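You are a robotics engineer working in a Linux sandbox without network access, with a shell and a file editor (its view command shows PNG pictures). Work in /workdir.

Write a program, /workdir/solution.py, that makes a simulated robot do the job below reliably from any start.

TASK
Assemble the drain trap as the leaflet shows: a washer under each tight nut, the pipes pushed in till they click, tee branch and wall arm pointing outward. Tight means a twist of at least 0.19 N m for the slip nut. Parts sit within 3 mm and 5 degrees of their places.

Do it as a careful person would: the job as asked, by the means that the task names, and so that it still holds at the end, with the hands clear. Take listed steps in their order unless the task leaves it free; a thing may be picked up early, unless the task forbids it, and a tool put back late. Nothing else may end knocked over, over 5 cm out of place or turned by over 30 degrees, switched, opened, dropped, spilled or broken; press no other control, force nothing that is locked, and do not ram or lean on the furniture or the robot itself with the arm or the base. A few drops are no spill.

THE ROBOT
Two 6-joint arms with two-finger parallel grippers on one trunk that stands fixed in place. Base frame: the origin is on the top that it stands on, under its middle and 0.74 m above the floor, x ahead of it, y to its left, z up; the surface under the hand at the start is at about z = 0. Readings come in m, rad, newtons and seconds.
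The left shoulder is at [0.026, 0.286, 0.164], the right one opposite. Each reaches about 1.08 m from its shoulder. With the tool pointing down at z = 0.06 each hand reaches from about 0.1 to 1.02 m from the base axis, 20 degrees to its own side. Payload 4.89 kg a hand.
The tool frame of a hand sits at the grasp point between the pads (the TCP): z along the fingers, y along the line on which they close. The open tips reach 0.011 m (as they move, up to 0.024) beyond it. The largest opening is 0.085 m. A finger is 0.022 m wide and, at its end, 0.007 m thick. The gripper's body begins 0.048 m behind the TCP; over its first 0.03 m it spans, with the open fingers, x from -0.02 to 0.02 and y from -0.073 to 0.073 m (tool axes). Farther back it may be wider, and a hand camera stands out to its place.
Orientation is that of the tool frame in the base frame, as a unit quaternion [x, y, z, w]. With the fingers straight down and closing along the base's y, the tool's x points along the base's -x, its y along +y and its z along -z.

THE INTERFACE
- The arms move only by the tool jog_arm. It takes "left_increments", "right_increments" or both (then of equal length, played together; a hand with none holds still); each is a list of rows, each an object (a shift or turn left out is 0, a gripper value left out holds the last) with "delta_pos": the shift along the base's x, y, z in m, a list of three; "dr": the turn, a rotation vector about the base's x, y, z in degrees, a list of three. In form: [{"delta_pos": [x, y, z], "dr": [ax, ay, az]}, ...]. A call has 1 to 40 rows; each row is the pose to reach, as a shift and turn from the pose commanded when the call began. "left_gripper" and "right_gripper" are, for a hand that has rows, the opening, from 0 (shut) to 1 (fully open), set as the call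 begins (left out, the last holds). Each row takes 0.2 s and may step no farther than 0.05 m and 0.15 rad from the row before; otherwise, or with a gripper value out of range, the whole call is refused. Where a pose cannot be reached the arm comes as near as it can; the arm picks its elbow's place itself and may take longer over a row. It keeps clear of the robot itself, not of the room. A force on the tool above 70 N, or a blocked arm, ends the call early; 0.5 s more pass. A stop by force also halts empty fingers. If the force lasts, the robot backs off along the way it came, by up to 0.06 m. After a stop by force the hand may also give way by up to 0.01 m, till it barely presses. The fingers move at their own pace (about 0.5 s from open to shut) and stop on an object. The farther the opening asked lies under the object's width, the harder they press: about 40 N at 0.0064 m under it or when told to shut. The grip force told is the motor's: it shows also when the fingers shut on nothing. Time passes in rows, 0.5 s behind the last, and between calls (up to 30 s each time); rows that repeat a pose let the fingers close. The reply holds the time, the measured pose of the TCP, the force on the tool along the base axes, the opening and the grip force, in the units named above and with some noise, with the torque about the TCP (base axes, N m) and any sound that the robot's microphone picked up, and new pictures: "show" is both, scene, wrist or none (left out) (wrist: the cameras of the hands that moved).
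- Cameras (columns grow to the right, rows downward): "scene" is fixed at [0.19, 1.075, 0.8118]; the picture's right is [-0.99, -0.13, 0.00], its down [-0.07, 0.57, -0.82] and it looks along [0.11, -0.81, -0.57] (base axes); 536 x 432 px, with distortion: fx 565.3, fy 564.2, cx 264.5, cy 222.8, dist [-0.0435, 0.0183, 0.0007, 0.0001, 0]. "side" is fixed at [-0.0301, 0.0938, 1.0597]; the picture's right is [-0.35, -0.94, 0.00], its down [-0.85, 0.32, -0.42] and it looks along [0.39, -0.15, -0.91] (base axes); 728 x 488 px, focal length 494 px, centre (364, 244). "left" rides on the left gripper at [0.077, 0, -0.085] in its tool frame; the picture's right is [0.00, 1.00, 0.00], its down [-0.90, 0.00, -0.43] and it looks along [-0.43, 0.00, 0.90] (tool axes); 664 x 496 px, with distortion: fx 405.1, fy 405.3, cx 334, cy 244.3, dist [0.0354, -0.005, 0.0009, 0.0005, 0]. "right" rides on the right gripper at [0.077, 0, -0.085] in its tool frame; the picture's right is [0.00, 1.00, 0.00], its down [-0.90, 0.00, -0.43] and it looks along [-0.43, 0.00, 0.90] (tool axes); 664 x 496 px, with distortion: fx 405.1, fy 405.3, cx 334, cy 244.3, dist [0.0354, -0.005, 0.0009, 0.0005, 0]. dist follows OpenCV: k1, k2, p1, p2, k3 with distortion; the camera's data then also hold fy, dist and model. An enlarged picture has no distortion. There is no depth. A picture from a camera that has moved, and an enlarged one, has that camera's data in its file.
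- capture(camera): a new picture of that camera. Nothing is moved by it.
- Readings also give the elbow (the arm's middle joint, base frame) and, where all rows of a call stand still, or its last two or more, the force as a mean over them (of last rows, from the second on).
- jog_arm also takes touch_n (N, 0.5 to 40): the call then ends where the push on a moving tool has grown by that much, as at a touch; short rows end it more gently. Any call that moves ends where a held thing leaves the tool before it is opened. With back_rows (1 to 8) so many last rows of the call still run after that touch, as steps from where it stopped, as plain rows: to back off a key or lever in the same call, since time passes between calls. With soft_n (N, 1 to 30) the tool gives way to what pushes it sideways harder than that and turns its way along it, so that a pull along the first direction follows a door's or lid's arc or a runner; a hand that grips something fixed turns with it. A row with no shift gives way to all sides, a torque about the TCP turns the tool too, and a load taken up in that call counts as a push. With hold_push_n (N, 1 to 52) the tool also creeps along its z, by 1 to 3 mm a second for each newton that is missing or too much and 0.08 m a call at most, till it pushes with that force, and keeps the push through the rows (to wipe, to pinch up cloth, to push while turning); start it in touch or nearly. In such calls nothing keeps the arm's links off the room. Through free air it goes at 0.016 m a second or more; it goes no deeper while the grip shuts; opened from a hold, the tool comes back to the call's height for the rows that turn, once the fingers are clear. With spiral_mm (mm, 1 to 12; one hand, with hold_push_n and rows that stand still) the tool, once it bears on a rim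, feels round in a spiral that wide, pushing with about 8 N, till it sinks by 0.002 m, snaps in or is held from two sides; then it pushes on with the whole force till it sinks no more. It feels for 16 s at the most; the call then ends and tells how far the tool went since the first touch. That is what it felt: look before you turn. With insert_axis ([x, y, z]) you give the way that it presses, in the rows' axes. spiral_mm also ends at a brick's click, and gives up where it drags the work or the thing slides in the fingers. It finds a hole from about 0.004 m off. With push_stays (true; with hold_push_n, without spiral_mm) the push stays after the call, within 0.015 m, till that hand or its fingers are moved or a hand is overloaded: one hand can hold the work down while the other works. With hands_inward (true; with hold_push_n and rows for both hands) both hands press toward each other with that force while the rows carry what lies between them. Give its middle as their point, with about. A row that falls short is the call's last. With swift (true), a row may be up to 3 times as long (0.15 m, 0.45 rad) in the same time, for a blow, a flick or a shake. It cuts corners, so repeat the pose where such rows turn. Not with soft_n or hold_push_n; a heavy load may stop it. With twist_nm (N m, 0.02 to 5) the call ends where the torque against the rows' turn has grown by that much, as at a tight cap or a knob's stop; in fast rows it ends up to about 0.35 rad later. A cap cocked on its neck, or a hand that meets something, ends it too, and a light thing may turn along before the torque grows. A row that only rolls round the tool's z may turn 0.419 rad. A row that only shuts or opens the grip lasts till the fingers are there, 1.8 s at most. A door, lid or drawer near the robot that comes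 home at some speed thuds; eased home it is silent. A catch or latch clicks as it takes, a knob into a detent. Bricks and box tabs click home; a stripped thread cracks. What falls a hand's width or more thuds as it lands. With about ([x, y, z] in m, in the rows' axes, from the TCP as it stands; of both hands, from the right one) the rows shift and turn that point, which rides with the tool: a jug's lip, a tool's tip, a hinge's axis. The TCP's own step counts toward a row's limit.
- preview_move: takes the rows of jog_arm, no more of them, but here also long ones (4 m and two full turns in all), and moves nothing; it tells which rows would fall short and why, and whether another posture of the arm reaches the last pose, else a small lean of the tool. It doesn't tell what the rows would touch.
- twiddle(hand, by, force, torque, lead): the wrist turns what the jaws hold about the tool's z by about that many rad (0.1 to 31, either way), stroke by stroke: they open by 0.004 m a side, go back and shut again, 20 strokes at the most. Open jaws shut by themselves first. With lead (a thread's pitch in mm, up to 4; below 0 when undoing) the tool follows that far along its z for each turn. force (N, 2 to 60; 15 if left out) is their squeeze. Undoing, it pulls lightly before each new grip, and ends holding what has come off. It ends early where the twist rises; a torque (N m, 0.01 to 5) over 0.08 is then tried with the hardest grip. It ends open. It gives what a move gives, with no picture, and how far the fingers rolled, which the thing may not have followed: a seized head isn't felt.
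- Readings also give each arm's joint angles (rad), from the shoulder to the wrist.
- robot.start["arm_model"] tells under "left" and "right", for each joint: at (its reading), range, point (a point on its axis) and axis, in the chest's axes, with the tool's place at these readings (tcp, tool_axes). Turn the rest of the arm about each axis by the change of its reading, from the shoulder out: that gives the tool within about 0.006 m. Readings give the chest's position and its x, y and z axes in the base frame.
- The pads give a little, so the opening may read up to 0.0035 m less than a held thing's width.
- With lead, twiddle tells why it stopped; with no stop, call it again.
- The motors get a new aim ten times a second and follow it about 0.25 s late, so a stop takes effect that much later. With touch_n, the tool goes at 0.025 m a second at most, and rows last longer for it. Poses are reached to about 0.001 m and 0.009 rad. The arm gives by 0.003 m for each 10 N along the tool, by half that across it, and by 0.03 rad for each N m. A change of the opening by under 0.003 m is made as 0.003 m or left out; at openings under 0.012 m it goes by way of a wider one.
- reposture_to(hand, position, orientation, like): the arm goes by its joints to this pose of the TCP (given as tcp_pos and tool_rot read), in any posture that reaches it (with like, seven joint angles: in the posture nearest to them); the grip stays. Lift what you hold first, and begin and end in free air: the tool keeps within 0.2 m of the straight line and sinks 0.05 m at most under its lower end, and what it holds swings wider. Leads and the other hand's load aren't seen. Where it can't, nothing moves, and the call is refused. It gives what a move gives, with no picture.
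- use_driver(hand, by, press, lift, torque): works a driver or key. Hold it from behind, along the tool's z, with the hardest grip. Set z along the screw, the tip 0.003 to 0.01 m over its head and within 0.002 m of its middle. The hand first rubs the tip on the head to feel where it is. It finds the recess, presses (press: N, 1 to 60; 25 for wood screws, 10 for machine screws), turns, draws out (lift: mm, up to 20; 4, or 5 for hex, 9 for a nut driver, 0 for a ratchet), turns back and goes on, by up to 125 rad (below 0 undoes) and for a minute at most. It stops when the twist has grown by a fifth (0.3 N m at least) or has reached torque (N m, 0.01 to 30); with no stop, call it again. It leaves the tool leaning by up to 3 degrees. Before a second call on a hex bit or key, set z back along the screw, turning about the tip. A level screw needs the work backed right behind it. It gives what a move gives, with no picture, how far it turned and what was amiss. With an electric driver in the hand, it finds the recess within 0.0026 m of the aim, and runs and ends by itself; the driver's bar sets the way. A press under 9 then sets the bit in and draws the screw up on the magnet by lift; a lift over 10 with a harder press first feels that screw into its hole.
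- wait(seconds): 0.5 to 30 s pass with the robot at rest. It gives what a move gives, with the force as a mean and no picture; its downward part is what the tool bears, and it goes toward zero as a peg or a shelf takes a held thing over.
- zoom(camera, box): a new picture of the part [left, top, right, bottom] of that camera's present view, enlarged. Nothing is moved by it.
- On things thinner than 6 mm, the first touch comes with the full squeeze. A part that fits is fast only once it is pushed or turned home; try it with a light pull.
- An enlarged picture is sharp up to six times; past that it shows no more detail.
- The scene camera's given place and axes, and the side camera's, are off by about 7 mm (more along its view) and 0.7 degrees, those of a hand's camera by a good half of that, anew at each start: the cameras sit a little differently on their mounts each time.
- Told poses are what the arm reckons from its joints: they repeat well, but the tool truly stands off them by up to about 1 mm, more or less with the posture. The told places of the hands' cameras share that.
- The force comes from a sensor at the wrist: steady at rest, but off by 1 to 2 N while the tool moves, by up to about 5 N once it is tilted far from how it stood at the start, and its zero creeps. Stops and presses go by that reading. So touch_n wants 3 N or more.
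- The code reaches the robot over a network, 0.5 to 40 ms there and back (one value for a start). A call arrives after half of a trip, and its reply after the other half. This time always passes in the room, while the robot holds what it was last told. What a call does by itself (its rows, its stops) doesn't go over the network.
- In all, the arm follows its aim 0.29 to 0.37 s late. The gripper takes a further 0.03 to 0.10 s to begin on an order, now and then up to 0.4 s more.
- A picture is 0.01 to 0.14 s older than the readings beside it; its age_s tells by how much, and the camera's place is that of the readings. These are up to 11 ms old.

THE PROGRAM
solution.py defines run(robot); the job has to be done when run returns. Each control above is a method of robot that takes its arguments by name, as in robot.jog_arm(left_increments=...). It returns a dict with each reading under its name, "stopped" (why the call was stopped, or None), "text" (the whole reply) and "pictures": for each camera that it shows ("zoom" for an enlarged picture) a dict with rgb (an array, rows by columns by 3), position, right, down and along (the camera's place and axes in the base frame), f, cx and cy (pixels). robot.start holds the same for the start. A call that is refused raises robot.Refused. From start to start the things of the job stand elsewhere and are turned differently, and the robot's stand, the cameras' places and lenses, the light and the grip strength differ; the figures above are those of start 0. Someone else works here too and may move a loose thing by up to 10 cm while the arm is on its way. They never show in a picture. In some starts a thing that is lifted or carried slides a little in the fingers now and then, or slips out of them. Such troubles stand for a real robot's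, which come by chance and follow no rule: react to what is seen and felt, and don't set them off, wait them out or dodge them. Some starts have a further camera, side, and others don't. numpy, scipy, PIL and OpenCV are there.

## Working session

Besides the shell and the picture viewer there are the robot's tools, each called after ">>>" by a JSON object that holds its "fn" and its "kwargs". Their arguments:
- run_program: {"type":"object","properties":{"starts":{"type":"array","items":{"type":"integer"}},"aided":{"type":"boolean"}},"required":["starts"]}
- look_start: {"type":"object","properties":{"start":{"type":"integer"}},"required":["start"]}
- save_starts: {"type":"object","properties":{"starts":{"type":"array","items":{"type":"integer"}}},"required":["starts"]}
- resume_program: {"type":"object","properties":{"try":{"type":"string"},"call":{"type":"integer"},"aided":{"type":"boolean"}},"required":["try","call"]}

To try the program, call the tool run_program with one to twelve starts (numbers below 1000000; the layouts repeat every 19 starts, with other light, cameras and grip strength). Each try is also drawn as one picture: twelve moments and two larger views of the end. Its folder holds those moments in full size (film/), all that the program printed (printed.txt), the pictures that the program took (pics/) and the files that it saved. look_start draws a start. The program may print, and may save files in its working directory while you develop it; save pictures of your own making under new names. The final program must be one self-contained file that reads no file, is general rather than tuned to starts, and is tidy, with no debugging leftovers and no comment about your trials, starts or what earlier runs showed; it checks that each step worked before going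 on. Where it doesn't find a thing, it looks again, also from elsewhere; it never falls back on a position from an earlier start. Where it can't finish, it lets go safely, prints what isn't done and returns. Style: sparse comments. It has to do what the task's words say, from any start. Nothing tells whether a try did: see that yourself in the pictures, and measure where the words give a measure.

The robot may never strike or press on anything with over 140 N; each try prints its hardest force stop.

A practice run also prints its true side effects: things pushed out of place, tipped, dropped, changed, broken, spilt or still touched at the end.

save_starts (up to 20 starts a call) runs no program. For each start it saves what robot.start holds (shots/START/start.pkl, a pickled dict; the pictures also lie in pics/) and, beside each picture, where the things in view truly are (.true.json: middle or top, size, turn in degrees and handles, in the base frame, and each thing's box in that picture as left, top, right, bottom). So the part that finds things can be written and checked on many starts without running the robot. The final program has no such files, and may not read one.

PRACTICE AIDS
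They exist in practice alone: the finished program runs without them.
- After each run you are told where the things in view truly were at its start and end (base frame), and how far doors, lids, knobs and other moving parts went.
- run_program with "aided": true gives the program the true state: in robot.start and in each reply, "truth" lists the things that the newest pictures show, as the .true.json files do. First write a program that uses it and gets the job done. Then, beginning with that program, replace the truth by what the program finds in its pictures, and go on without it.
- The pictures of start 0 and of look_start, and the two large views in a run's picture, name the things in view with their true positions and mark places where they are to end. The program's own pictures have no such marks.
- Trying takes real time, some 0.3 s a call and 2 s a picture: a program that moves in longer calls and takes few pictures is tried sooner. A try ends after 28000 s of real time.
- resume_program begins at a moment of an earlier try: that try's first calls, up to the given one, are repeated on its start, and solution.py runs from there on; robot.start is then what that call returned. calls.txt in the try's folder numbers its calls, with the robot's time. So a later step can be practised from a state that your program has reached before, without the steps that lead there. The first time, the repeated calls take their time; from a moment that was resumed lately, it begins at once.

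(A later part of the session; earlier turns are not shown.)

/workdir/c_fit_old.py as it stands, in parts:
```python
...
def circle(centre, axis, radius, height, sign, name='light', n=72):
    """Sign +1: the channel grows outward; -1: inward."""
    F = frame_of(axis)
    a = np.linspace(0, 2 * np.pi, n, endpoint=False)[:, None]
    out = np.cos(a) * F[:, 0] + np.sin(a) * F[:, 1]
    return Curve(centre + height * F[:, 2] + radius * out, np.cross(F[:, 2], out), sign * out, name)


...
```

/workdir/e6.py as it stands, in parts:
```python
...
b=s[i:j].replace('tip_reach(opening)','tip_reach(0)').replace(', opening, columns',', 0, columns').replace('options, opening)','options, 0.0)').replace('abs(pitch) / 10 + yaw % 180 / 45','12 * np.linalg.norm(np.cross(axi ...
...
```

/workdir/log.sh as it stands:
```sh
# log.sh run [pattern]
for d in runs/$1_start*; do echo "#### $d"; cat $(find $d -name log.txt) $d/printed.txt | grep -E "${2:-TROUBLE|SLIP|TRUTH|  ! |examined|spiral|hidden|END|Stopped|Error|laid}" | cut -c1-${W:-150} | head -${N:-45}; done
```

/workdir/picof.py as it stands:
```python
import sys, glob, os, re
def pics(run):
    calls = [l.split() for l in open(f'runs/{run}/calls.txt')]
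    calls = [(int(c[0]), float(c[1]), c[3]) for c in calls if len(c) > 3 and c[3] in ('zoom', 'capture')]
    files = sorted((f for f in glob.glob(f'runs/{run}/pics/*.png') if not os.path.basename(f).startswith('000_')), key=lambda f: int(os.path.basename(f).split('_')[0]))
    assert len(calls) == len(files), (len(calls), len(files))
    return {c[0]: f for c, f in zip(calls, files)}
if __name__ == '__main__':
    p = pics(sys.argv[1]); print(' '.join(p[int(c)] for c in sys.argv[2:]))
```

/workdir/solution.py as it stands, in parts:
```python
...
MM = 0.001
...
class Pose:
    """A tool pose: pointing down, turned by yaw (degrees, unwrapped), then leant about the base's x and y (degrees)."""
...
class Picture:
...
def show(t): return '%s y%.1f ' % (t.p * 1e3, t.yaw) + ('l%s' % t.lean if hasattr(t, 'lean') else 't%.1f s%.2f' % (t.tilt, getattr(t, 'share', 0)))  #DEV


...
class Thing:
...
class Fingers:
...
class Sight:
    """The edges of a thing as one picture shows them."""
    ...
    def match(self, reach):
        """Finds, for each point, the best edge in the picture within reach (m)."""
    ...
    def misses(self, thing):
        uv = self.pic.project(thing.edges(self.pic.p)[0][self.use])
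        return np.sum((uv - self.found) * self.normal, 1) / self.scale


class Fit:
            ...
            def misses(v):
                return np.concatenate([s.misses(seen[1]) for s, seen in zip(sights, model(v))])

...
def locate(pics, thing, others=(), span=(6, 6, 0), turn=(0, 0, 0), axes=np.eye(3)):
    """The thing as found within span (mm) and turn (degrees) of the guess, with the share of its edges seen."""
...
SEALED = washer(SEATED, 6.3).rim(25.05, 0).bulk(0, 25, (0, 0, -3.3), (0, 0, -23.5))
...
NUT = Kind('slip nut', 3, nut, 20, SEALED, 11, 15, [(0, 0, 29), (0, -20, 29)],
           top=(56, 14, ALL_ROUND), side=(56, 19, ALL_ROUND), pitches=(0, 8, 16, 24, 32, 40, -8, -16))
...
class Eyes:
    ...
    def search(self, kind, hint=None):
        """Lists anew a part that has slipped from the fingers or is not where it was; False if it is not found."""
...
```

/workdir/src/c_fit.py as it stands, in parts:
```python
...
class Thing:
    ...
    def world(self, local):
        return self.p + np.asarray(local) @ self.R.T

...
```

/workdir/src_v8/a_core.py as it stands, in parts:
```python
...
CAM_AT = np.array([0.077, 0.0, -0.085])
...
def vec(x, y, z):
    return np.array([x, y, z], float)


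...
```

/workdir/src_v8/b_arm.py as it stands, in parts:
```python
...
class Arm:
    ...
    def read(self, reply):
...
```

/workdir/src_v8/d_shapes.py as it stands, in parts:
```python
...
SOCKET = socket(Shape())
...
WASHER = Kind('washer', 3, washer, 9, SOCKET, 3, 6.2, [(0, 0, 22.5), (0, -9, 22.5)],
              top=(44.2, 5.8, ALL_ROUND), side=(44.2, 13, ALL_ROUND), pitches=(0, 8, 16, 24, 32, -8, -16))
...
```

>>> {"fn": "run_program", "kwargs": {"starts": [260,261,262,263,264,265]}}

```text
start 260: the program ran to its end; ended at 841 s after 444 calls; force stops 0; side effects: none; picture: runs/065_start260/film.png
truly, at the start (base frame, m): clamped trap bend middle [0.217, -0.081, 0.059], turned -13.0 degrees; slip washer middle [0.203, 0.278, 0.009], turned -87.0 degrees; slip washer middle [0.207, 0.206, 0.009], turned -87.0 degrees; slip washer middle [0.211, 0.134, 0.009], turned -87.0 degrees; slip nut middle [0.196, -0.271, 0.014], turned -86.0 degrees; slip nut middle [0.202, -0.35, 0.014], turned -86.0 degrees; baffle tee middle [0.298, 0.245, 0.059], turned -87.0 degrees; wall arm middle [0.294, -0.33, 0.059], turned -86.0 degrees; slip nut middle [0.208, -0.428, 0.014], turned -86.0 degrees; tailpiece middle [0.303, 0.141, 0.047], turned -87.0 degrees; blue work t-shirt middle [0.477, 0.048, 0.04], its own corners (two of the hem, then the upper outer ends) [[0.36, 0.058, 0.002], [0.488, 0.067, 0.002], [0.376, -0.056, 0.002], [0.404, 0.119, 0.001]], the middle of its top edge [0.611, 0.024, 0.005], 13% lying open; folded work t-shirt middle [0.479, -0.721, 0.037], turned -89.0 degrees; folded work t-shirt middle [0.496, -0.716, 0.017], turned -91.0 degrees; shirt board middle [0.485, -0.717, 0.004], turned -90.0 degrees; drain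 trap leaflet middle [0.493, -0.336, 0.133], turned -85.0 degrees
truly, at the end (base frame, m): clamped trap bend middle [0.216, -0.079, 0.059], turned -14.0 degrees; slip washer middle [0.261, -0.09, 0.12], turned -107.0 degrees; slip washer middle [0.172, -0.067, 0.206], turned -149.0 degrees; slip washer middle [0.172, -0.068, 0.12], turned -109.0 degrees; slip nut middle [0.172, -0.067, 0.117], turned -81.0 degrees; slip nut middle [0.261, -0.09, 0.117], turned -14.0 degrees; baffle tee middle [0.159, -0.064, 0.149], turned -14.0 degrees; wall arm middle [0.317, -0.105, 0.149], turned -14.0 degrees; slip nut middle [0.172, -0.067, 0.203], turned -160.0 degrees; tailpiece middle [0.172, -0.067, 0.223], turned -82.0 degrees; slip washer tray middle [0.255, 0.209, 0.015], turned -87.0 degrees; grinding chamber leaflet middle [0.579, -0.165, 0.813], turned -90.0 degrees; blue work t-shirt middle [0.477, 0.048, 0.04], its own corners (two of the hem, then the upper outer ends) [[0.36, 0.058, 0.002], [0.488, 0.067, 0.002], [0.376, -0.056, 0.002], [0.404, 0.119, 0.001]], the middle of its top edge [0.611, 0.024, 0.005], 13% lying open

start 261: the program ran to its end; ended at 732 s after 400 calls; force stops 0; side effects: none; picture: runs/065_start261/film.png
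truly, at the start (base frame, m): clamped trap bend middle [0.194, -0.008, 0.059], turned -99.0 degrees; slip washer middle [0.236, 0.328, 0.009], turned -90.0 degrees; slip washer middle [0.236, 0.256, 0.009], turned -90.0 degrees; slip washer middle [0.236, 0.184, 0.009], turned -90.0 degrees; slip nut middle [0.244, -0.248, 0.014], turned -99.0 degrees; slip nut middle [0.231, -0.326, 0.014], turned -99.0 degrees; baffle tee middle [0.329, 0.289, 0.059], turned -90.0 degrees; wall arm middle [0.326, -0.329, 0.059], turned -99.0 degrees; slip nut middle [0.219, -0.404, 0.014], turned -99.0 degrees; tailpiece middle [0.329, 0.186, 0.047], turned -90.0 degrees; blue work t-shirt middle [0.527, 0.099, 0.04], its own corners (two of the hem, then the upper outer ends) [[0.41, 0.109, 0.002], [0.538, 0.117, 0.002], [0.426, -0.005, 0.002], [0.454, 0.169, 0.001]], the middle of its top edge [0.661, 0.075, 0.005], 13% lying open; drain trap leaflet middle [0.515, -0.3, 0.133], turned -90.0 degrees; slip washer tray middle [0.284, 0.256, 0.015], turned -90.0 degrees; folded work t-shirt middle [0.529, -0.671, 0.037], turned -89.0 degrees
truly, at the end (base frame, m): clamped trap bend middle [0.193, -0.006, 0.059], turned -98.0 degrees; slip washer middle [0.2, 0.04, 0.206], turned -109.0 degrees; slip washer middle [0.186, -0.051, 0.12], turned -131.0 degrees; slip washer middle [0.199, 0.04, 0.12], turned -89.0 degrees; slip nut middle [0.199, 0.04, 0.117], turned -94.0 degrees; slip nut middle [0.186, -0.051, 0.117], turned -93.0 degrees; baffle tee middle [0.201, 0.053, 0.149], turned -99.0 degrees; wall arm middle [0.178, -0.109, 0.149], turned -98.0 degrees; slip nut middle [0.199, 0.04, 0.203], turned -133.0 degrees; tailpiece middle [0.199, 0.04, 0.223], turned -89.0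 degrees; slip washer tray middle [0.284, 0.256, 0.015], turned -90.0 degrees; blue work t-shirt middle [0.527, 0.099, 0.04], its own corners (two of the hem, then the upper outer ends) [[0.41, 0.109, 0.002], [0.538, 0.117, 0.002], [0.426, -0.005, 0.002], [0.454, 0.169, 0.001]], the middle of its top edge [0.661, 0.075, 0.005], 13% lying open; grinding chamber leaflet middle [0.629, -0.115, 0.813], turned -90.0 degrees

start 262: the program ran to its end; ended at 793 s after 424 calls; force stops 0; side effects: none; picture: runs/065_start262/film.png
truly, at the start (base frame, m): clamped trap bend middle [0.24, 0.003, 0.059], turned 159.0 degrees; slip washer middle [0.226, 0.331, 0.009], turned -83.0 degrees; slip washer middle [0.234, 0.259, 0.009], turned -83.0 degrees; slip washer middle [0.243, 0.188, 0.009], turned -83.0 degrees; slip nut middle [0.224, -0.249, 0.014], turned -81.0 degrees; slip nut middle [0.237, -0.327, 0.014], turned -81.0 degrees; baffle tee middle [0.323, 0.303, 0.059], turned -83.0 degrees; wall arm middle [0.328, -0.299, 0.059], turned -81.0 degrees; slip nut middle [0.25, -0.405, 0.014], turned -81.0 degrees; tailpiece middle [0.335, 0.201, 0.047], turned -83.0 degrees; drain trap leaflet middle [0.524, -0.29, 0.133], turned -93.0 degrees; blue work t-shirt middle [0.527, 0.098, 0.04], its own corners (two of the hem, then the upper outer ends) [[0.41, 0.108, 0.002], [0.538, 0.117, 0.002], [0.426, -0.006, 0.002], [0.454, 0.169, 0.001]], the middle of its top edge [0.661, 0.074, 0.005], 13% lying open; slip nut tray middle [0.281, -0.32, 0.038], turned -81.0 degrees; slip washer tray middle [0.282, 0.265, 0.015], turned -83.0 degrees
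truly, at the end (base frame, m): clamped trap bend middle [0.241, 0.005, 0.059], turned 159.0 degrees; slip washer middle [0.284, -0.011, 0.206], turned -102.0 degrees; slip washer middle [0.198, 0.022, 0.12], turned -91.0 degrees; slip washer middle [0.284, -0.011, 0.12], turned -106.0 degrees; slip nut middle [0.283, -0.011, 0.117], turned -73.0 degrees; slip nut middle [0.283, -0.011, 0.203], turned 168.0 degrees; baffle tee middle [0.296, -0.016, 0.149], turned 159.0 degrees; wall arm middle [0.144, 0.043, 0.149], turned 159.0 degrees; slip nut middle [0.198, 0.022, 0.117], turned -91.0 degrees; tailpiece middle [0.283, -0.011, 0.223], turned -83.0 degrees; slip washer tray middle [0.282, 0.265, 0.015], turned -83.0 degrees; blue work t-shirt middle [0.527, 0.098, 0.04], its own corners (two of the hem, then the upper outer ends) [[0.41, 0.108, 0.002], [0.538, 0.117, 0.002], [0.426, -0.006, 0.002], [0.454, 0.169, 0.001]], the middle of its top edge [0.661, 0.074, 0.005], 13% lying open; grinding chamber leaflet middle [0.629, -0.115, 0.813], turned -90.0 degrees

start 263: the program ran to its end; ended at 734 s after 400 calls; force stops 0; side effects: none; picture: runs/065_start263/film.png
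truly, at the start (base frame, m): clamped trap bend middle [0.187, -0.121, 0.059], turned 0.0 degrees; slip washer middle [0.248, 0.225, 0.009], turned -94.0 degrees; slip washer middle [0.243, 0.153, 0.009], turned -94.0 degrees; slip washer middle [0.239, 0.081, 0.009], turned -94.0 degrees; slip nut middle [0.248, -0.298, 0.014], turned -84.0 degrees; slip nut middle [0.256, -0.376, 0.014], turned -84.0 degrees; baffle tee middle [0.338, 0.181, 0.059], turned -94.0 degrees; wall arm middle [0.348, -0.355, 0.059], turned -84.0 degrees; slip nut middle [0.264, -0.455, 0.014], turned -84.0 degrees; tailpiece middle [0.332, 0.077, 0.047], turned -94.0 degrees; blue work t-shirt middle [0.527, -0.001, 0.04], its own corners (two of the hem, then the upper outer ends) [[0.41, 0.009, 0.002], [0.538, 0.017, 0.002], [0.427, -0.105, 0.002], [0.454, 0.069, 0.001]], the middle of its top edge [0.661, -0.025, 0.005], 13% lying open; drain trap leaflet middle [0.526, -0.385, 0.133], turned -90.0 degrees; slip nut tray middle [0.3, -0.372, 0.038], turned -84.0 degrees; folded work t-shirt middle [0.529, -0.771, 0.037], turned -89.0 degrees
truly, at the end (base frame, m): clamped trap bend middle [0.186, -0.119, 0.059], turned 0.0 degrees; slip washer middle [0.14, -0.119, 0.206], turned -95.0 degrees; slip washer middle [0.232, -0.119, 0.12], turned -112.0 degrees; slip washer middle [0.14, -0.118, 0.12], turned -95.0 degrees; slip nut middle [0.14, -0.119, 0.117], turned -79.0 degrees; slip nut middle [0.232, -0.119, 0.117], turned -99.0 degrees; baffle tee middle [0.127, -0.119, 0.149], turned 0.0 degrees; wall arm middle [0.29, -0.119, 0.149], turned 0.0 degrees; slip nut middle [0.14, -0.119, 0.203], turned 142.0 degrees; tailpiece middle [0.14, -0.119, 0.223], turned -82.0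 degrees; slip washer tray middle [0.291, 0.15, 0.015], turned -94.0 degrees; grinding chamber leaflet middle [0.629, -0.215, 0.813], turned -90.0 degrees; blue work t-shirt middle [0.527, -0.001, 0.04], its own corners (two of the hem, then the upper outer ends) [[0.41, 0.009, 0.002], [0.538, 0.017, 0.002], [0.427, -0.105, 0.002], [0.454, 0.069, 0.001]], the middle of its top edge [0.661, -0.025, 0.005], 13% lying open

start 264: the program ran to its end; ended at 799 s after 455 calls; force stops 0; side effects: none; picture: runs/065_start264/film.png
truly, at the start (base frame, m): clamped trap bend middle [0.227, -0.006, 0.059], turned 144.0 degrees; slip washer middle [0.259, 0.328, 0.009], turned -92.0 degrees; slip washer middle [0.256, 0.256, 0.009], turned -92.0 degrees; slip washer middle [0.254, 0.184, 0.009], turned -92.0 degrees; slip nut middle [0.227, -0.218, 0.014], turned -88.0 degrees; slip nut middle [0.231, -0.297, 0.014], turned -88.0 degrees; baffle tee middle [0.35, 0.286, 0.059], turned -92.0 degrees; wall arm middle [0.324, -0.281, 0.059], turned -88.0 degrees; slip nut middle [0.234, -0.376, 0.014], turned -88.0 degrees; tailpiece middle [0.347, 0.183, 0.047], turned -92.0 degrees; blue work t-shirt middle [0.527, 0.099, 0.04], its own corners (two of the hem, then the upper outer ends) [[0.41, 0.109, 0.002], [0.538, 0.117, 0.002], [0.426, -0.005, 0.002], [0.454, 0.169, 0.001]], the middle of its top edge [0.661, 0.075, 0.005], 13% lying open; drain trap leaflet middle [0.514, -0.271, 0.133], turned -89.0 degrees; slip washer tray middle [0.304, 0.254, 0.015], turned -92.0 degrees
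truly, at the end (base frame, m): clamped trap bend middle [0.227, -0.005, 0.059], turned 144.0 degrees; slip washer middle [0.264, -0.032, 0.206], turned -131.0 degrees; slip washer middle [0.19, 0.021, 0.12], turned -112.0 degrees; slip washer middle [0.264, -0.032, 0.12], turned -93.0 degrees; slip nut middle [0.264, -0.032, 0.117], turned -88.0 degrees; slip nut middle [0.189, 0.022, 0.117], turned -103.0 degrees; baffle tee middle [0.275, -0.04, 0.149], turned 144.0 degrees; wall arm middle [0.142, 0.056, 0.149], turned 144.0 degrees; slip nut middle [0.264, -0.032, 0.203], turned -101.0 degrees; tailpiece middle [0.264, -0.032, 0.223], turned -91.0 degrees; slip washer tray middle [0.304, 0.254, 0.015], turned -92.0 degrees; blue work t-shirt middle [0.527, 0.099, 0.04], its own corners (two of the hem, then the upper outer ends) [[0.41, 0.109, 0.002], [0.538, 0.117, 0.002], [0.426, -0.005, 0.002], [0.454, 0.169, 0.001]], the middle of its top edge [0.661, 0.075, 0.005], 13% lying open; grinding chamber leaflet middle [0.629, -0.115, 0.813], turned -90.0 degrees

start 265: the program ran to its end; ended at 1009 s after 529 calls; force stops 0; side effects: none; picture: runs/065_start265/film.png
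truly, at the start (base frame, m): clamped trap bend middle [0.231, -0.039, 0.059], turned -81.0 degrees; slip washer middle [0.225, 0.323, 0.009], turned -88.0 degrees; slip washer middle [0.228, 0.251, 0.009], turned -88.0 degrees; slip washer middle [0.231, 0.179, 0.009], turned -88.0 degrees; slip nut middle [0.232, -0.21, 0.014], turned -90.0 degrees; slip nut middle [0.233, -0.289, 0.014], turned -90.0 degrees; baffle tee middle [0.32, 0.287, 0.059], turned -88.0 degrees; wall arm middle [0.327, -0.276, 0.059], turned -90.0 degrees; slip nut middle [0.233, -0.368, 0.014], turned -90.0 degrees; tailpiece middle [0.323, 0.184, 0.047], turned -88.0 degrees; drain trap leaflet middle [0.536, -0.263, 0.133], turned -100.0 degrees; blue work t-shirt middle [0.527, 0.099, 0.04], its own corners (two of the hem, then the upper outer ends) [[0.41, 0.109, 0.002], [0.538, 0.117, 0.002], [0.426, -0.005, 0.002], [0.454, 0.169, 0.001]], the middle of its top edge [0.661, 0.075, 0.005], 13% lying open; slip nut tray middle [0.277, -0.289, 0.038], turned -90.0 degrees; slip washer tray middle [0.276, 0.252, 0.015], turned -88.0 degrees
truly, at the end (base frame, m): clamped trap bend middle [0.23, -0.039, 0.059], turned -82.0 degrees; slip washer middle [0.224, 0.007, 0.206], turned -108.0 degrees; slip washer middle [0.237, -0.084, 0.12], turned -94.0 degrees; slip washer middle [0.224, 0.007, 0.12], turned -76.0 degrees; slip nut middle [0.224, 0.007, 0.117], turned -83.0 degrees; slip nut middle [0.237, -0.084, 0.117], turned -104.0 degrees; baffle tee middle [0.222, 0.02, 0.149], turned -82.0 degrees; wall arm middle [0.245, -0.141, 0.149], turned -81.0 degrees; slip nut middle [0.224, 0.007, 0.203], turned -104.0 degrees; tailpiece middle [0.224, 0.007, 0.223], turned -84.0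 degrees; slip washer tray middle [0.276, 0.252, 0.015], turned -88.0 degrees; blue work t-shirt middle [0.527, 0.099, 0.04], its own corners (two of the hem, then the upper outer ends) [[0.41, 0.109, 0.002], [0.538, 0.117, 0.002], [0.426, -0.005, 0.002], [0.454, 0.169, 0.001]], the middle of its top edge [0.661, 0.075, 0.005], 13% lying open; grinding chamber leaflet middle [0.629, -0.115, 0.813], turned -90.0 degrees
```

```bash
cd /workdir; bash log.sh 065 "TROUBLE|  ! |examined|spiral|hidden|END|Stopped|Error|laid|Not done" | grep -v snap
```

```text
#### runs/065_start260
  ! t293 thud | stopped in row 16 (left hand): the held thing left the tool; the commanded pose is now the measured one [ 285.8 -143.3  166.1] y-65.3 
TROUBLE t293 the arm was stopped on its way
  examined washer [ 244.9 -175.6   21.3] y-102.7 t42.8 s0.76
TROUBLE t341 the fingers cannot get round the washer
END 0 t841 real 643
#### runs/065_start261
END 0 t732 real 569
#### runs/065_start262
TROUBLE t589 the slip nut is not to be found
  examined slip nut [ 337.1 -319.8   24.9] y0.0 t1.2 s0.73
END 0 t793 real 653
#### runs/065_start263
END 0 t734 real 579
#### runs/065_start264
TROUBLE t194 the slip nut does not sit right
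  ! t214 None | it has come off its thread and is still held [263.8 -32.8 144.8] y100.1 l[-0.   0.2]
END 0 t799 real 611
#### runs/065_start265
  ! t416 None | stopped in row 4 (left hand): the held thing left the tool; the commanded pose is now the measured one [318.9 274.9 211.2] y-43.2 l[0.
TROUBLE t416 the arm was stopped on its way
  examined tee [407.7 345.5  28.6] y-173.8 t86.2 s0.62
 laid [204.3 191.9  46.9] y-9.8 l[0.5 3.6] [252.7 230.6  39. ] y170.1 t85.9 s0.00 stopped in row 9 (left hand): the force on the tool changed by as mu
TROUBLE t499 the tee is not to be found
  examined tee [250.6 231.4  29.5] y171.7 t91.2 s0.55
  examined tee [322.8 182.7  76.3] y75.4 t32.2 s0.20
  examined tee [324.3 184.   75.6] y85.1 t33.7 s0.24
TROUBLE t665 the tee is askew in the fingers
  ! t701 None | stopped in row 3 (left hand): it sank and bears again, or is held from two sides; the commanded pose is now the measured one [212.7  -
  spiral ints allow a turn about the tool's z of: [2.269, -3.665] | chest position: [-0.0001, -0.0, 0.1641] | chest axes: [[1.0, 0.0, 0.0], [0.0, 1.0,
END 0 t1009 real 867
```

```bash
cd /workdir && sed -n '/== nut on A/,/== washer on B/p' runs/065_start264/log.txt | cut -c1-140 | head -40; echo; sed -n '/== tee/,/== room/p' runs/065_start265/log.txt | grep -v -E "glance|  no " | cut -c1-150 | head -70
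```

```text
== nut on A t162 real 204
take slip nut [ 225.8 -218.5  159.3] y-60.0 l[-0.   0.2] part [ 226.6 -218.4   22.8] y0.0 t0.0 s0.83
take slip nut [ 226.4 -219.    29.1] y-60.0 l[-0.   0.2] part [ 226.4 -218.7   24.1] y-0.0 t0.0 s0.73
 closed [ 226.4 -219.    29.4] y-60.0 l[0.1 0.1] 56.800000000000004 [-0.1  0.7  1.1] 42.2
 seat [292.  -84.6 173.6] y-60.0 l[-0.   0.2] [264.6 -32.6 119.2] y-0.0 t0.0 s0.49 change [1.9 1.5 0.6]
 held [290.9 -84.5 168.6] y0.0 t0.7 s0.83 change [ 0.4 -0.9 -0.3]
 held [264.2 -32.8 159.7] y0.0 t0.3 s0.85 change [-0.1 -0.5 -0.3]
  gap [ 0.7 -0.1  4.6] [-0.5  0.5  0.8] True
 placed [262.8 -34.4 133.3] y-0.0 t0.1 s0.79 off [-1.8 -1.8 -0.9]
TROUBLE t194 the slip nut does not sit right
take slip nut [263.3 -34.3 171.2] y-60.0 l[ 0.2 -0.1] part [263.  -34.3 133.3] y0.0 t0.0 s0.79
take slip nut [262.8 -34.1 138.9] y-60.0 l[ 0.2 -0.1] part [263.1 -34.8 133.2] y0.0 t0.0 s0.79
 closed [263.7 -33.8 139.3] y-59.9 l[ 0.2 -0.3] 56.800000000000004 [2.  1.8 1.2] 41.5
 caught [263.7 -33.8 139.5] y-60.0 l[ 0.2 -0.1]
  ! t214 None | it has come off its thread and is still held [263.8 -32.8 144.8] y100.1 l[-0.   0.2]
 twiddle [263.8 -32.8 144.8] y100.1 l[-0.   0.2] -2.793 2
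 seat [291.6 -84.3 174.6] y-59.7 l[ 0.3 -0.4] [263.7 -32.6 119.1] y-0.0 t0.0 s0.51 change [1.1 1.5 0.5]
 held [290.7 -84.6 169.2] y0.2 t0.8 s0.84 change [ 0.7 -1.  -0.7]
 held [263.8 -32.6 159.5] y0.2 t0.2 s0.90 change [-0.  -0.3 -0.2]
  gap [-0.8 -1.1  0.2] [-0.5 -3.7  0.8] True
 placed [263.4 -34.1 133.1] y0.0 t0.2 s0.79 off [-0.4 -1.5 -1. ]
 onto [263.8 -33.2 171.5] y-70.0 l[-0.2 -0. ] [263.3 -34.3 133. ] y0.0 t0.2 s0.83
 twiddle [264.  -33.1 136.2] y-168.4 l[-0.2  0.1] 7.994 4
 twiddle [265.  -33.2 135.9] y-12.1 l[-0.5 -0.1] 4.52 4
  twist 0.36 [-0.6  0.4  0.1] 0.0552
 placed [263.5 -33.7 127.2] y-0.0 t0.2 s0.86 off [ 0.1  0.6 -0.4]
== washer on B t318 real 302

== tee t398 real 371
 board [228.8 -37.8 118.7] y-81.9 t0.0 s0.86
take tee [318.5 274.4 156.3] y-43.5 l[ 0.1 -0.1] part [319.1 274.8 115.2] y91.9 t0.0 s0.83
take tee [319.2 274.7 114.7] y-43.2 l[0.2 0.2] part [319.1 274.7 115. ] y91.9 t0.0 s0.90
 closed [319.1 274.7 115.1] y-43.2 l[0.1 0.2] 48.5 [ 0.  -0.   0.7] 34.3
  ! t416 None | stopped in row 4 (left hand): the held thing left the tool; the commanded pose is now the measured one [318.9 274.9 211.2] y-43.2 l[0.
TROUBLE t416 the arm was stopped on its way
  examined tee [407.7 345.5  28.6] y-173.8 t86.2 s0.62
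 board [228.8 -38.3 118.7] y-81.9 t0.0 s0.86
take tee [374.4 295.4 152.7] y6.2 l[-2.  18.1] part [407.3 345.2  28.4] y-173.8 t86.7 s0.78
take tee [375.  295.5  46.4] y6.0 l[-2.5 18.1] part [407.7 344.9  28.2] y-174.1 t86.5 s0.71
 closed [375.  295.5  46.6] y6.0 l[-2.5 18.2] 40.800000000000004 [0.  1.  0.9] 30.2
 laid [204.3 191.9  46.9] y-9.8 l[0.5 3.6] [252.7 230.6  39. ] y170.1 t85.9 s0.00 stopped in row 9 (left hand): the force on the tool changed by as mu
TROUBLE t499 the tee is not to be found
  examined tee [250.6 231.4  29.5] y171.7 t91.2 s0.55
  examined tee [322.8 182.7  76.3] y75.4 t32.2 s0.20
  examined tee [324.3 184.   75.6] y85.1 t33.7 s0.24
 board [229.2 -38.5 118.7] y-81.9 t0.0 s0.96
take tee [251.3 226.9 160.9] y-96.1 l[-24.7  12.6] part [250.8 231.2  29.6] y171.6 t91.2 s0.63
take tee [252.  226.5  40.6] y-96.8 l[-24.7  12.4] part [250.8 231.6  29.9] y171.6 t90.7 s0.70
 closed [252.  226.5  40.6] y-96.8 l[-24.7  12.4] 48.5 [-0.2  1.   0.1] 34.6
 held [249.2 231.2 165.9] y171.7 t90.7 s0.68 change [-0.5 -1.1  0.1]
 held [224.    6.8 257.6] y117.4 t8.8 s0.57 change [-1.5  0.1  1.8]
TROUBLE t665 the tee is askew in the fingers
 held [223.4   6.4 261. ] y113.2 t1.3 s0.51 change [ 1.3 -0.1 -0.3]
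 held [223.5   6.6 251.7] y113.8 t1.2 s0.43 change [ 0.2  0.1 -0.4]
  gap [ 0.3  0.5 33.8] [-0.1  0.  -0.1] True
  gap [ 0.2  0.4 33.8] [-0.3  0.6  0.5] True
  ! t701 None | stopped in row 3 (left hand): it sank and bears again, or is held from two sides; the commanded pose is now the measured one [212.7  -
  spiral ints allow a turn about the tool's z of: [2.269, -3.665] | chest position: [-0.0001, -0.0, 0.1641] | chest axes: [[1.0, 0.0, 0.0], [0.0, 1.0,
  gap [-3.9 -3.5  3.2] [-2.   1.4  0.8] False
 placed [222.7   7.  206.3] y114.6 t0.0 s0.85 off [-0.7  0.5  1.5]
take tee [222.7   6.9 246.6] y-20.4 l[-0.2 -0.1] part [222.5   6.8 206.1] y114.9 t0.0 s0.76
take tee [222.7   6.9 205.3] y-19.9 l[-0.2 -0.1] part [222.4   7.  206.3] y114.9 t0.0 s0.75
 closed [222.6   6.9 205.6] y-19.9 l[-0.1 -0.1] 48.5 [-0.3  0.5  0.9] 34.1
 turned [222.4   7.  206.3] y114.9 t0.0 s0.00 goal 98.4
 placed [222.4   7.1 206.1] y98.3 t0.3 s0.84 off [-0.3  0.1 -0.1]
take tee [222.7   7.3 246.8] y-36.8 l[-0.1  0.4] part [222.7   7.1 206.2] y98.5 t0.0 s0.80
take tee [222.4   6.6 205.5] y-36.4 l[-0.1 -0.1] part [222.5   7.  206.1] y98.5 t0.0 s0.80
 closed [222.4   6.6 205.9] y-36.4 l[-0.1 -0.1] 48.5 [0.2 0.2 1.2] 35.0
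 turned [222.5   7.  206.1] y98.5 t0.0 s0.00 goal 98.4
  push [222.5   6.5 205.8] [-0.   0.7  5.2]
  push [222.6   6.4 205.7] [-0.3  1.   8.1]
  push [222.8   6.3 205.7] [-0.6  1.5 10.7]
  push [223.    6.2 205.5] [-1.3  2.2 15.8]
  push [223.1   6.1 205.3] [-1.8  2.7 18.3]
  ! t750 snap |  [222.9   6.9 204.5] y-36.4 l[-0.1  0. ]
  push [222.9   6.9 204.5] [-3.8  6.7 18.8]
 placed [222.6   7.5 204.9] y98.4 t0.3 s0.85 off [ 0.2  0.4 -1.2]
== room for the wall arm t756 real 685
```

```bash
cd /workdir && python3 - <<'EOF'
import re,glob,collections,numpy as np
D=collections.defaultdict(list)
for d in sorted(glob.glob('runs/0[3-6]*_*')):
    try: L=open(d+'/log.txt').read().splitlines()
    except: continue
    if int(d[5:8])<33: continue
    step=''
    for l in L:
        if l.startswith('=='): step=re.sub(r' t\d+.*','',l[3:])
        k=l.split('[')[0].strip()
        if k in('seat','held','placed','onto') or k.startswith('take'):
            s=float(re.findall(r' s(\d\.\d\d)',l)[-1])
            D[(k.split()[0],step.split(' on ')[0])].append((s,d[5:]))
for k,v in sorted(D.items()):
    s=np.array([x[0] for x in v]); v.sort()
    print('%-22s n%4d  p5 %.2f p25 %.2f med %.2f  low:'%(' '.join(k),len(s),*np.percentile(s,[5,25,50])),' '.join('%.2f(%s)'%(a,b.replace('_start','/')) for a,b in [x for x in v if x[0]>0.15][:5]))
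EOF
grep -n "zoom" runs/065_start264/calls.txt | awk -F: '{split($2,a," "); if (a[2]>165 && a[2]<196) print}'
```

```text
held                   n  33  p5 0.66 p25 0.73 med 0.78  low: 0.63(039/2) 0.63(039/2) 0.68(039/2) 0.73(040/9) 0.73(061/251)
held nut               n 319  p5 0.75 p25 0.79 med 0.81  low: 0.63(052/207) 0.64(052/207) 0.67(038/9) 0.69(034/128) 0.70(034/130)
held room for the wall arm n  10  p5 0.79 p25 0.89 med 0.93  low: 0.78(036/1) 0.81(036/1) 0.89(064/259) 0.90(064/259) 0.92(056/210)
held tailpiece         n  86  p5 0.86 p25 0.91 med 0.93  low: 0.83(036/17) 0.85(060/251) 0.85(065/264) 0.86(057/218) 0.86(057/218)
held tee               n 105  p5 0.57 p25 0.74 med 0.78  low: 0.37(049/11) 0.43(065/265) 0.51(065/265) 0.57(038/5) 0.57(038/5)
held wall arm          n  95  p5 0.61 p25 0.70 med 0.74  low: 0.56(038/5) 0.57(033/104) 0.57(034/130) 0.57(065/262) 0.60(065/263)
held washer            n 299  p5 0.67 p25 0.75 med 0.82  low: 0.49(065/260) 0.54(065/260) 0.58(059/253) 0.61(056/212) 0.61(059/253)
onto                   n   7  p5 0.77 p25 0.79 med 0.81  low: 0.76(061/251) 0.78(061/251) 0.80(063/251) 0.81(063/251) 0.85(041/9)
onto nut               n 153  p5 0.79 p25 0.83 med 0.85  low: 0.77(034/130) 0.78(034/129) 0.78(064/259) 0.78(065/260) 0.79(036/17)
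onto tailpiece         n   1  p5 0.96 p25 0.96 med 0.96  low: 0.96(052/207)
placed                 n  28  p5 0.78 p25 0.81 med 0.83  low: 0.73(063/251) 0.77(061/251) 0.79(063/251) 0.80(061/251) 0.80(061/251)
placed nut             n 295  p5 0.79 p25 0.83 med 0.86  low: 0.66(049/14) 0.74(034/128) 0.75(033/107) 0.75(060/251) 0.76(064/259)
placed tailpiece       n  44  p5 0.84 p25 0.88 med 0.91  low: 0.83(060/251) 0.84(034/130) 0.84(064/259) 0.85(034/129) 0.86(033/107)
placed tee             n  80  p5 0.79 p25 0.83 med 0.85  low: 0.74(033/104) 0.75(038/9) 0.77(057/218) 0.79(036/1) 0.79(057/219)
placed wall arm        n  76  p5 0.80 p25 0.85 med 0.89  low: 0.76(057/219) 0.77(057/215) 0.79(065/262) 0.80(034/124) 0.80(057/217)
placed washer          n 146  p5 0.82 p25 0.88 med 0.91  low: 0.75(065/261) 0.77(064/254) 0.78(036/17) 0.78(038/2) 0.78(056/212)
seat                   n  17  p5 0.07 p25 0.67 med 0.75  low: 0.63(063/251) 0.64(061/251) 0.67(061/251) 0.69(063/251) 0.73(063/251)
seat nut               n 179  p5 0.06 p25 0.72 med 0.81  low: 0.16(043/14) 0.49(065/264) 0.51(065/264) 0.56(064/254) 0.57(060/251)
seat tailpiece         n  40  p5 0.58 p25 0.64 med 0.70  low: 0.53(059/252) 0.58(034/128) 0.58(056/214) 0.59(056/212) 0.62(052/207)
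seat tee               n  47  p5 0.21 p25 0.74 med 0.81  low: 0.20(042/8) 0.23(049/14) 0.58(042/8) 0.61(065/261) 0.64(034/124)
seat wall arm          n  39  p5 0.68 p25 0.73 med 0.78  low: 0.63(059/252) 0.65(034/125) 0.68(065/261) 0.69(060/251) 0.69(065/260)
seat washer            n 156  p5 0.78 p25 0.87 med 0.93  low: 0.18(042/3) 0.27(042/14) 0.74(065/260) 0.76(056/214) 0.78(036/17)
take                   n  86  p5 0.47 p25 0.80 med 0.84  low: 0.30(039/2) 0.39(040/9) 0.47(061/251) 0.47(063/251) 0.49(039/2)
take nut               n 353  p5 0.68 p25 0.82 med 0.87  low: 0.16(052/207) 0.36(036/9) 0.39(038/9) 0.46(038/9) 0.48(057/216)
take room for the wall arm n  10  p5 0.47 p25 0.93 med 0.94  low: 0.39(036/1) 0.56(036/1) 0.92(064/259) 0.94(033/107) 0.94(036/12)
take tailpiece         n  92  p5 0.87 p25 0.93 med 0.94  low: 0.80(057/218) 0.83(038/5) 0.85(036/12) 0.86(038/5) 0.86(057/218)
take tee               n 194  p5 0.66 p25 0.79 med 0.84  low: 0.46(038/2) 0.50(038/2) 0.52(036/12) 0.53(038/5) 0.57(038/2)
take wall arm          n 191  p5 0.30 p25 0.56 med 0.65  low: 0.20(038/9) 0.29(038/2) 0.29(038/2) 0.30(038/2) 0.30(038/2)
take washer            n 338  p5 0.83 p25 0.95 med 0.97  low: 0.27(036/9) 0.67(036/12) 0.72(036/9) 0.72(036/9) 0.77(036/17)
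152:152 166.1 s zoom
155:155 173.9 s zoom
162:162 183.5 s zoom
163:163 183.6 s zoom
165:165 185.4 s zoom
171:171 194.3 s zoom
```

```bash
cd /workdir && cat > y2.py <<'EOF'
import json, sys, re, numpy as np, cv2
from PIL import Image
from solution import *
from picof import pics
def mount_of(run):
    m = re.search(r'calibrated \[(.*?)\] \[(.*?)\]', open(f'runs/{run}/log.txt').read())
    n = lambda s: np.array([float(v) for v in re.findall(r'-?\d+\.?\d*', s)])
    return np.append(n(m[1]) * MM, np.radians(n(m[2])))
def load(run, call, pose, width):
    f = pics(run)[call]
    d = json.load(open(f[:-4] + '.json')); d['rgb'] = np.array(Image.open(f).convert('RGB'))
    return Picture(d, mount_of(run), Fingers(pose, width))
def overlay(pic, t, others=()):
    im = cv2.resize(pic.rgb[..., ::-1].copy(), None, fx=1.3, fy=1.3, interpolation=cv2.INTER_CUBIC)
    s = Sight(pic, t, others).match(0.4 * MM); good = (s.weight > 0.1) & (np.abs(s.misses(t)) < 0.25 * MM)
    for uv, g in zip(s.uv, good):
        cv2.circle(im, tuple(int(round((v + .5) * 1.3 - .5)) for v in uv), 2, (0, 255, 0) if g else (255, 0, 0), -1)
    return im
if __name__ == '__main__':
    pose = Pose(np.array([292., -84.6, 173.6]) * MM, -60, (0, 0.2))
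    pic = load('065_start264', 162, pose, 0.0568)
    held = [Thing(NUT.free, np.array([290.9, -84.5, 168.6]) * MM)]
    t = locate([pic], Thing(SEALED, np.array([262.7, -34.1, 118.6]) * MM), held, (8, 8, 1))
    u = locate([pic], Thing(SEALED, np.array([263., -34., 118.6]) * MM), held, (0.5, 0.5, 1))
    print(show(t), show(u))
    cv2.imwrite('/tmp/m.png', np.hstack([overlay(pic, t, held), overlay(pic, u, held)]))
EOF
python3 y2.py; sed -n '/== washer on A/,/== nut on A/p' runs/065_start264/log.txt
```

```text
[264.7 -32.6 119.2] y-0.0 t0.0 s0.48 [263.7 -33.5 118.7] y-0.0 t0.0 s0.42
== washer on A t118 real 183
take washer [250.8 183.3 151.1] y-60.0 l[-0.1 -0.1] part [252.5 183.5  14.4] y0.0 t0.0 s0.95
take washer [252.5 183.2  30.3] y-60.0 l[-0.1 -0.1] part [252.3 183.5  14.2] y-0.0 t0.0 s0.97
 closed [252.5 183.3  30.3] y-60.0 l[-0.1 -0.1] 44.0 [-0.1  0.3  0.4] 42.1
 seat [292.1 -84.7 164.8] y-60.0 l[-0.1 -0.1] [263.2 -33.5 118.7] y-0.0 t0.0 s0.87 change [0.5 0.6 0.1]
 held [291.9 -85.5 148.5] y0.0 t1.0 s0.66 change [-0.9 -0.6  0.3]
 held [262.6 -33.  142.2] y-0.0 t0.2 s0.72 change [ 0.3 -0.3 -0.5]
  gap [0.6 0.3 1.4] [-0.4  0.2  1.4] True
  gap [0.6 0.3 1.4] [-0.4  0.2  1.4] True
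  gap [0.6 0.3 1.4] [-0.4  0.2  1.4] True
 placed [263.7 -33.2 125.2] y-0.0 t2.6 s0.79 off [0.5 0.3 0.3]
== nut on A t162 real 204
```

View /tmp/m.png

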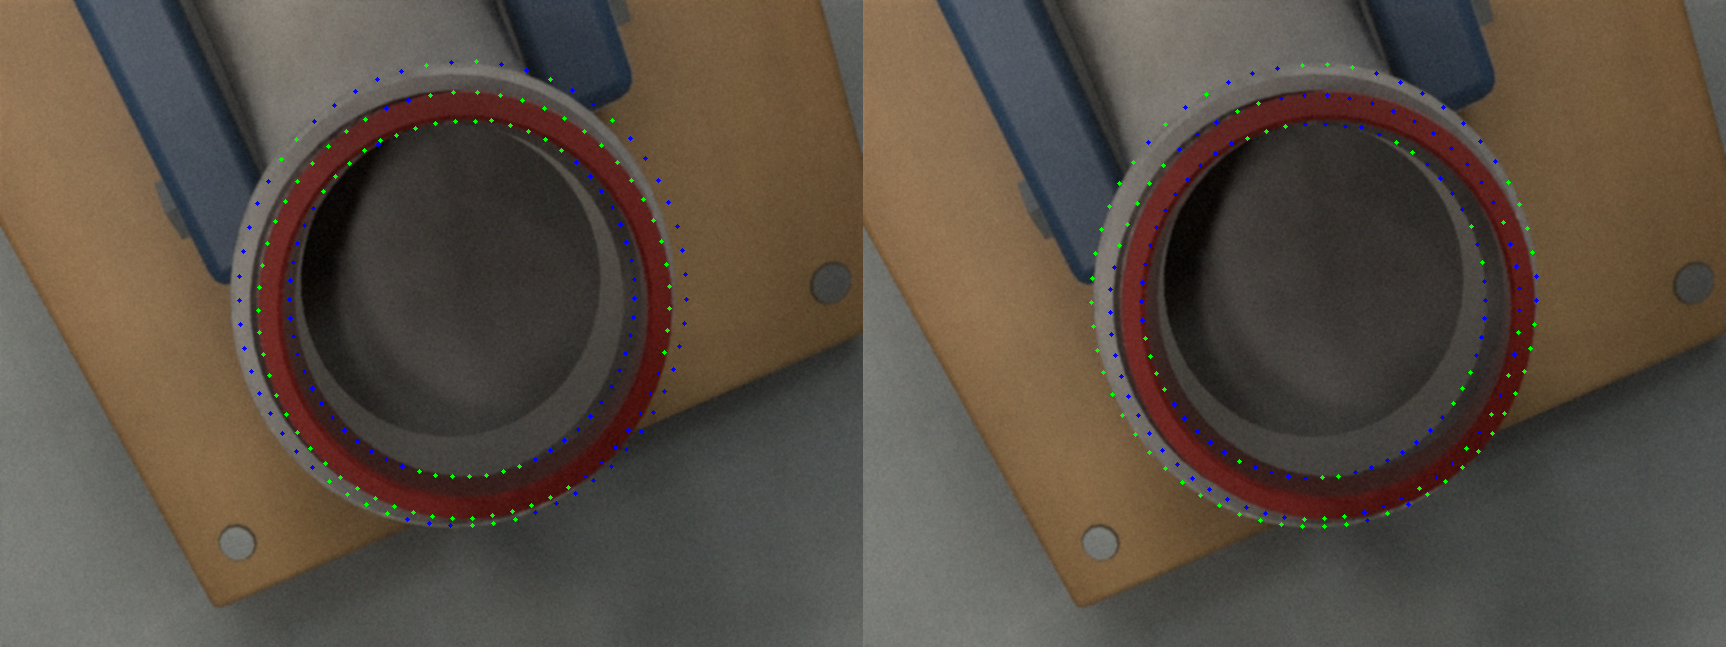

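```bash
cd /workdir && cat > y3.py <<'EOF'
from y2 import *
import glob
num = lambda s: np.array([float(v) for v in re.findall(r'-?\d+\.?\d*', s)])
for run in ['065_start264', '064_start254', '060_start251', '064_start255', '065_start261', '059_start216']:
    L = open(f'runs/{run}/log.txt').read().splitlines(); P = pics(run)
    cams = {c: np.array(json.load(open(f[:-4] + '.json'))['position']) for c, f in P.items()}
    step, used = '', set()
    for i, l in enumerate(L):
        if l.startswith('=='): step = l
        if l.startswith(' placed') and 'washer' in step: w = num(l)
        if l.startswith(' seat'):
            v = num(l); pose = Pose(v[:3] * MM, v[3], v[4:6])
            call = next(c for c in P if c not in used and norm(cams[c] - pose.world(CAM_AT)) < 0.0012); used |= {call, call + 1}
            if 'nut' not in step: continue
            h = num(next(m for m in L[i:] if m.startswith(' held')))
            pic = load(run, call, pose, 0.0568); held = [Thing(NUT.free, h[:3] * MM)]
            m = (v[6:9] - v[12:15]) * MM
            a = locate([pic], Thing(SEALED, m), held, (8, 8, 1))
            b = locate([pic], Thing(SOCKET, m), held + [Thing(WASHER.seated, w[:3] * MM)], (8, 8, 1))
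            c = locate([pic], Thing(SOCKET, m), held, (8, 8, 1))
            d = locate([pic], Thing(SOCKET, m + vec(.014, .005, 0)), held + [Thing(WASHER.seated, w[:3] * MM + vec(.014, .005, 0))], (8, 8, 1))
            nut = num(next(m for m in L[i:] if m.startswith(' placed')))
            print(run[9:], 'tilt', w[4], 'both', a.p[:2] * 1e3 - nut[:2], '%.2f' % a.share, 'rim', b.p[:2] * 1e3 - nut[:2], '%.2f' % b.share, 'bare %.2f' % c.share, 'shifted %.2f' % d.share)
EOF
python3 y3.py
```

```text
264 tilt 2.6 both [1.9 1.8] 0.48 rim [7.7 0.6] 0.31 bare 0.48 shifted 0.33
264 tilt 2.6 both [0.4 1.5] 0.51 rim [6.1 0.1] 0.31 bare 0.39 shifted 0.34
264 tilt 0.3 both [0.3 0.5] 0.79 rim [1.2 4. ] 0.35 bare 0.38 shifted 0.38
264 tilt 0.9 both [-0.6  0.9] 0.91 rim [-0.6  4.4] 0.36 bare 0.38 shifted 0.26Traceback (most recent call last):
  File "/workdir/y3.py", line 13, in <module>
    call = next(c for c in P if c not in used and norm(cams[c] - pose.world(CAM_AT)) < 0.0012); used |= {call, call + 1}
StopIteration
```

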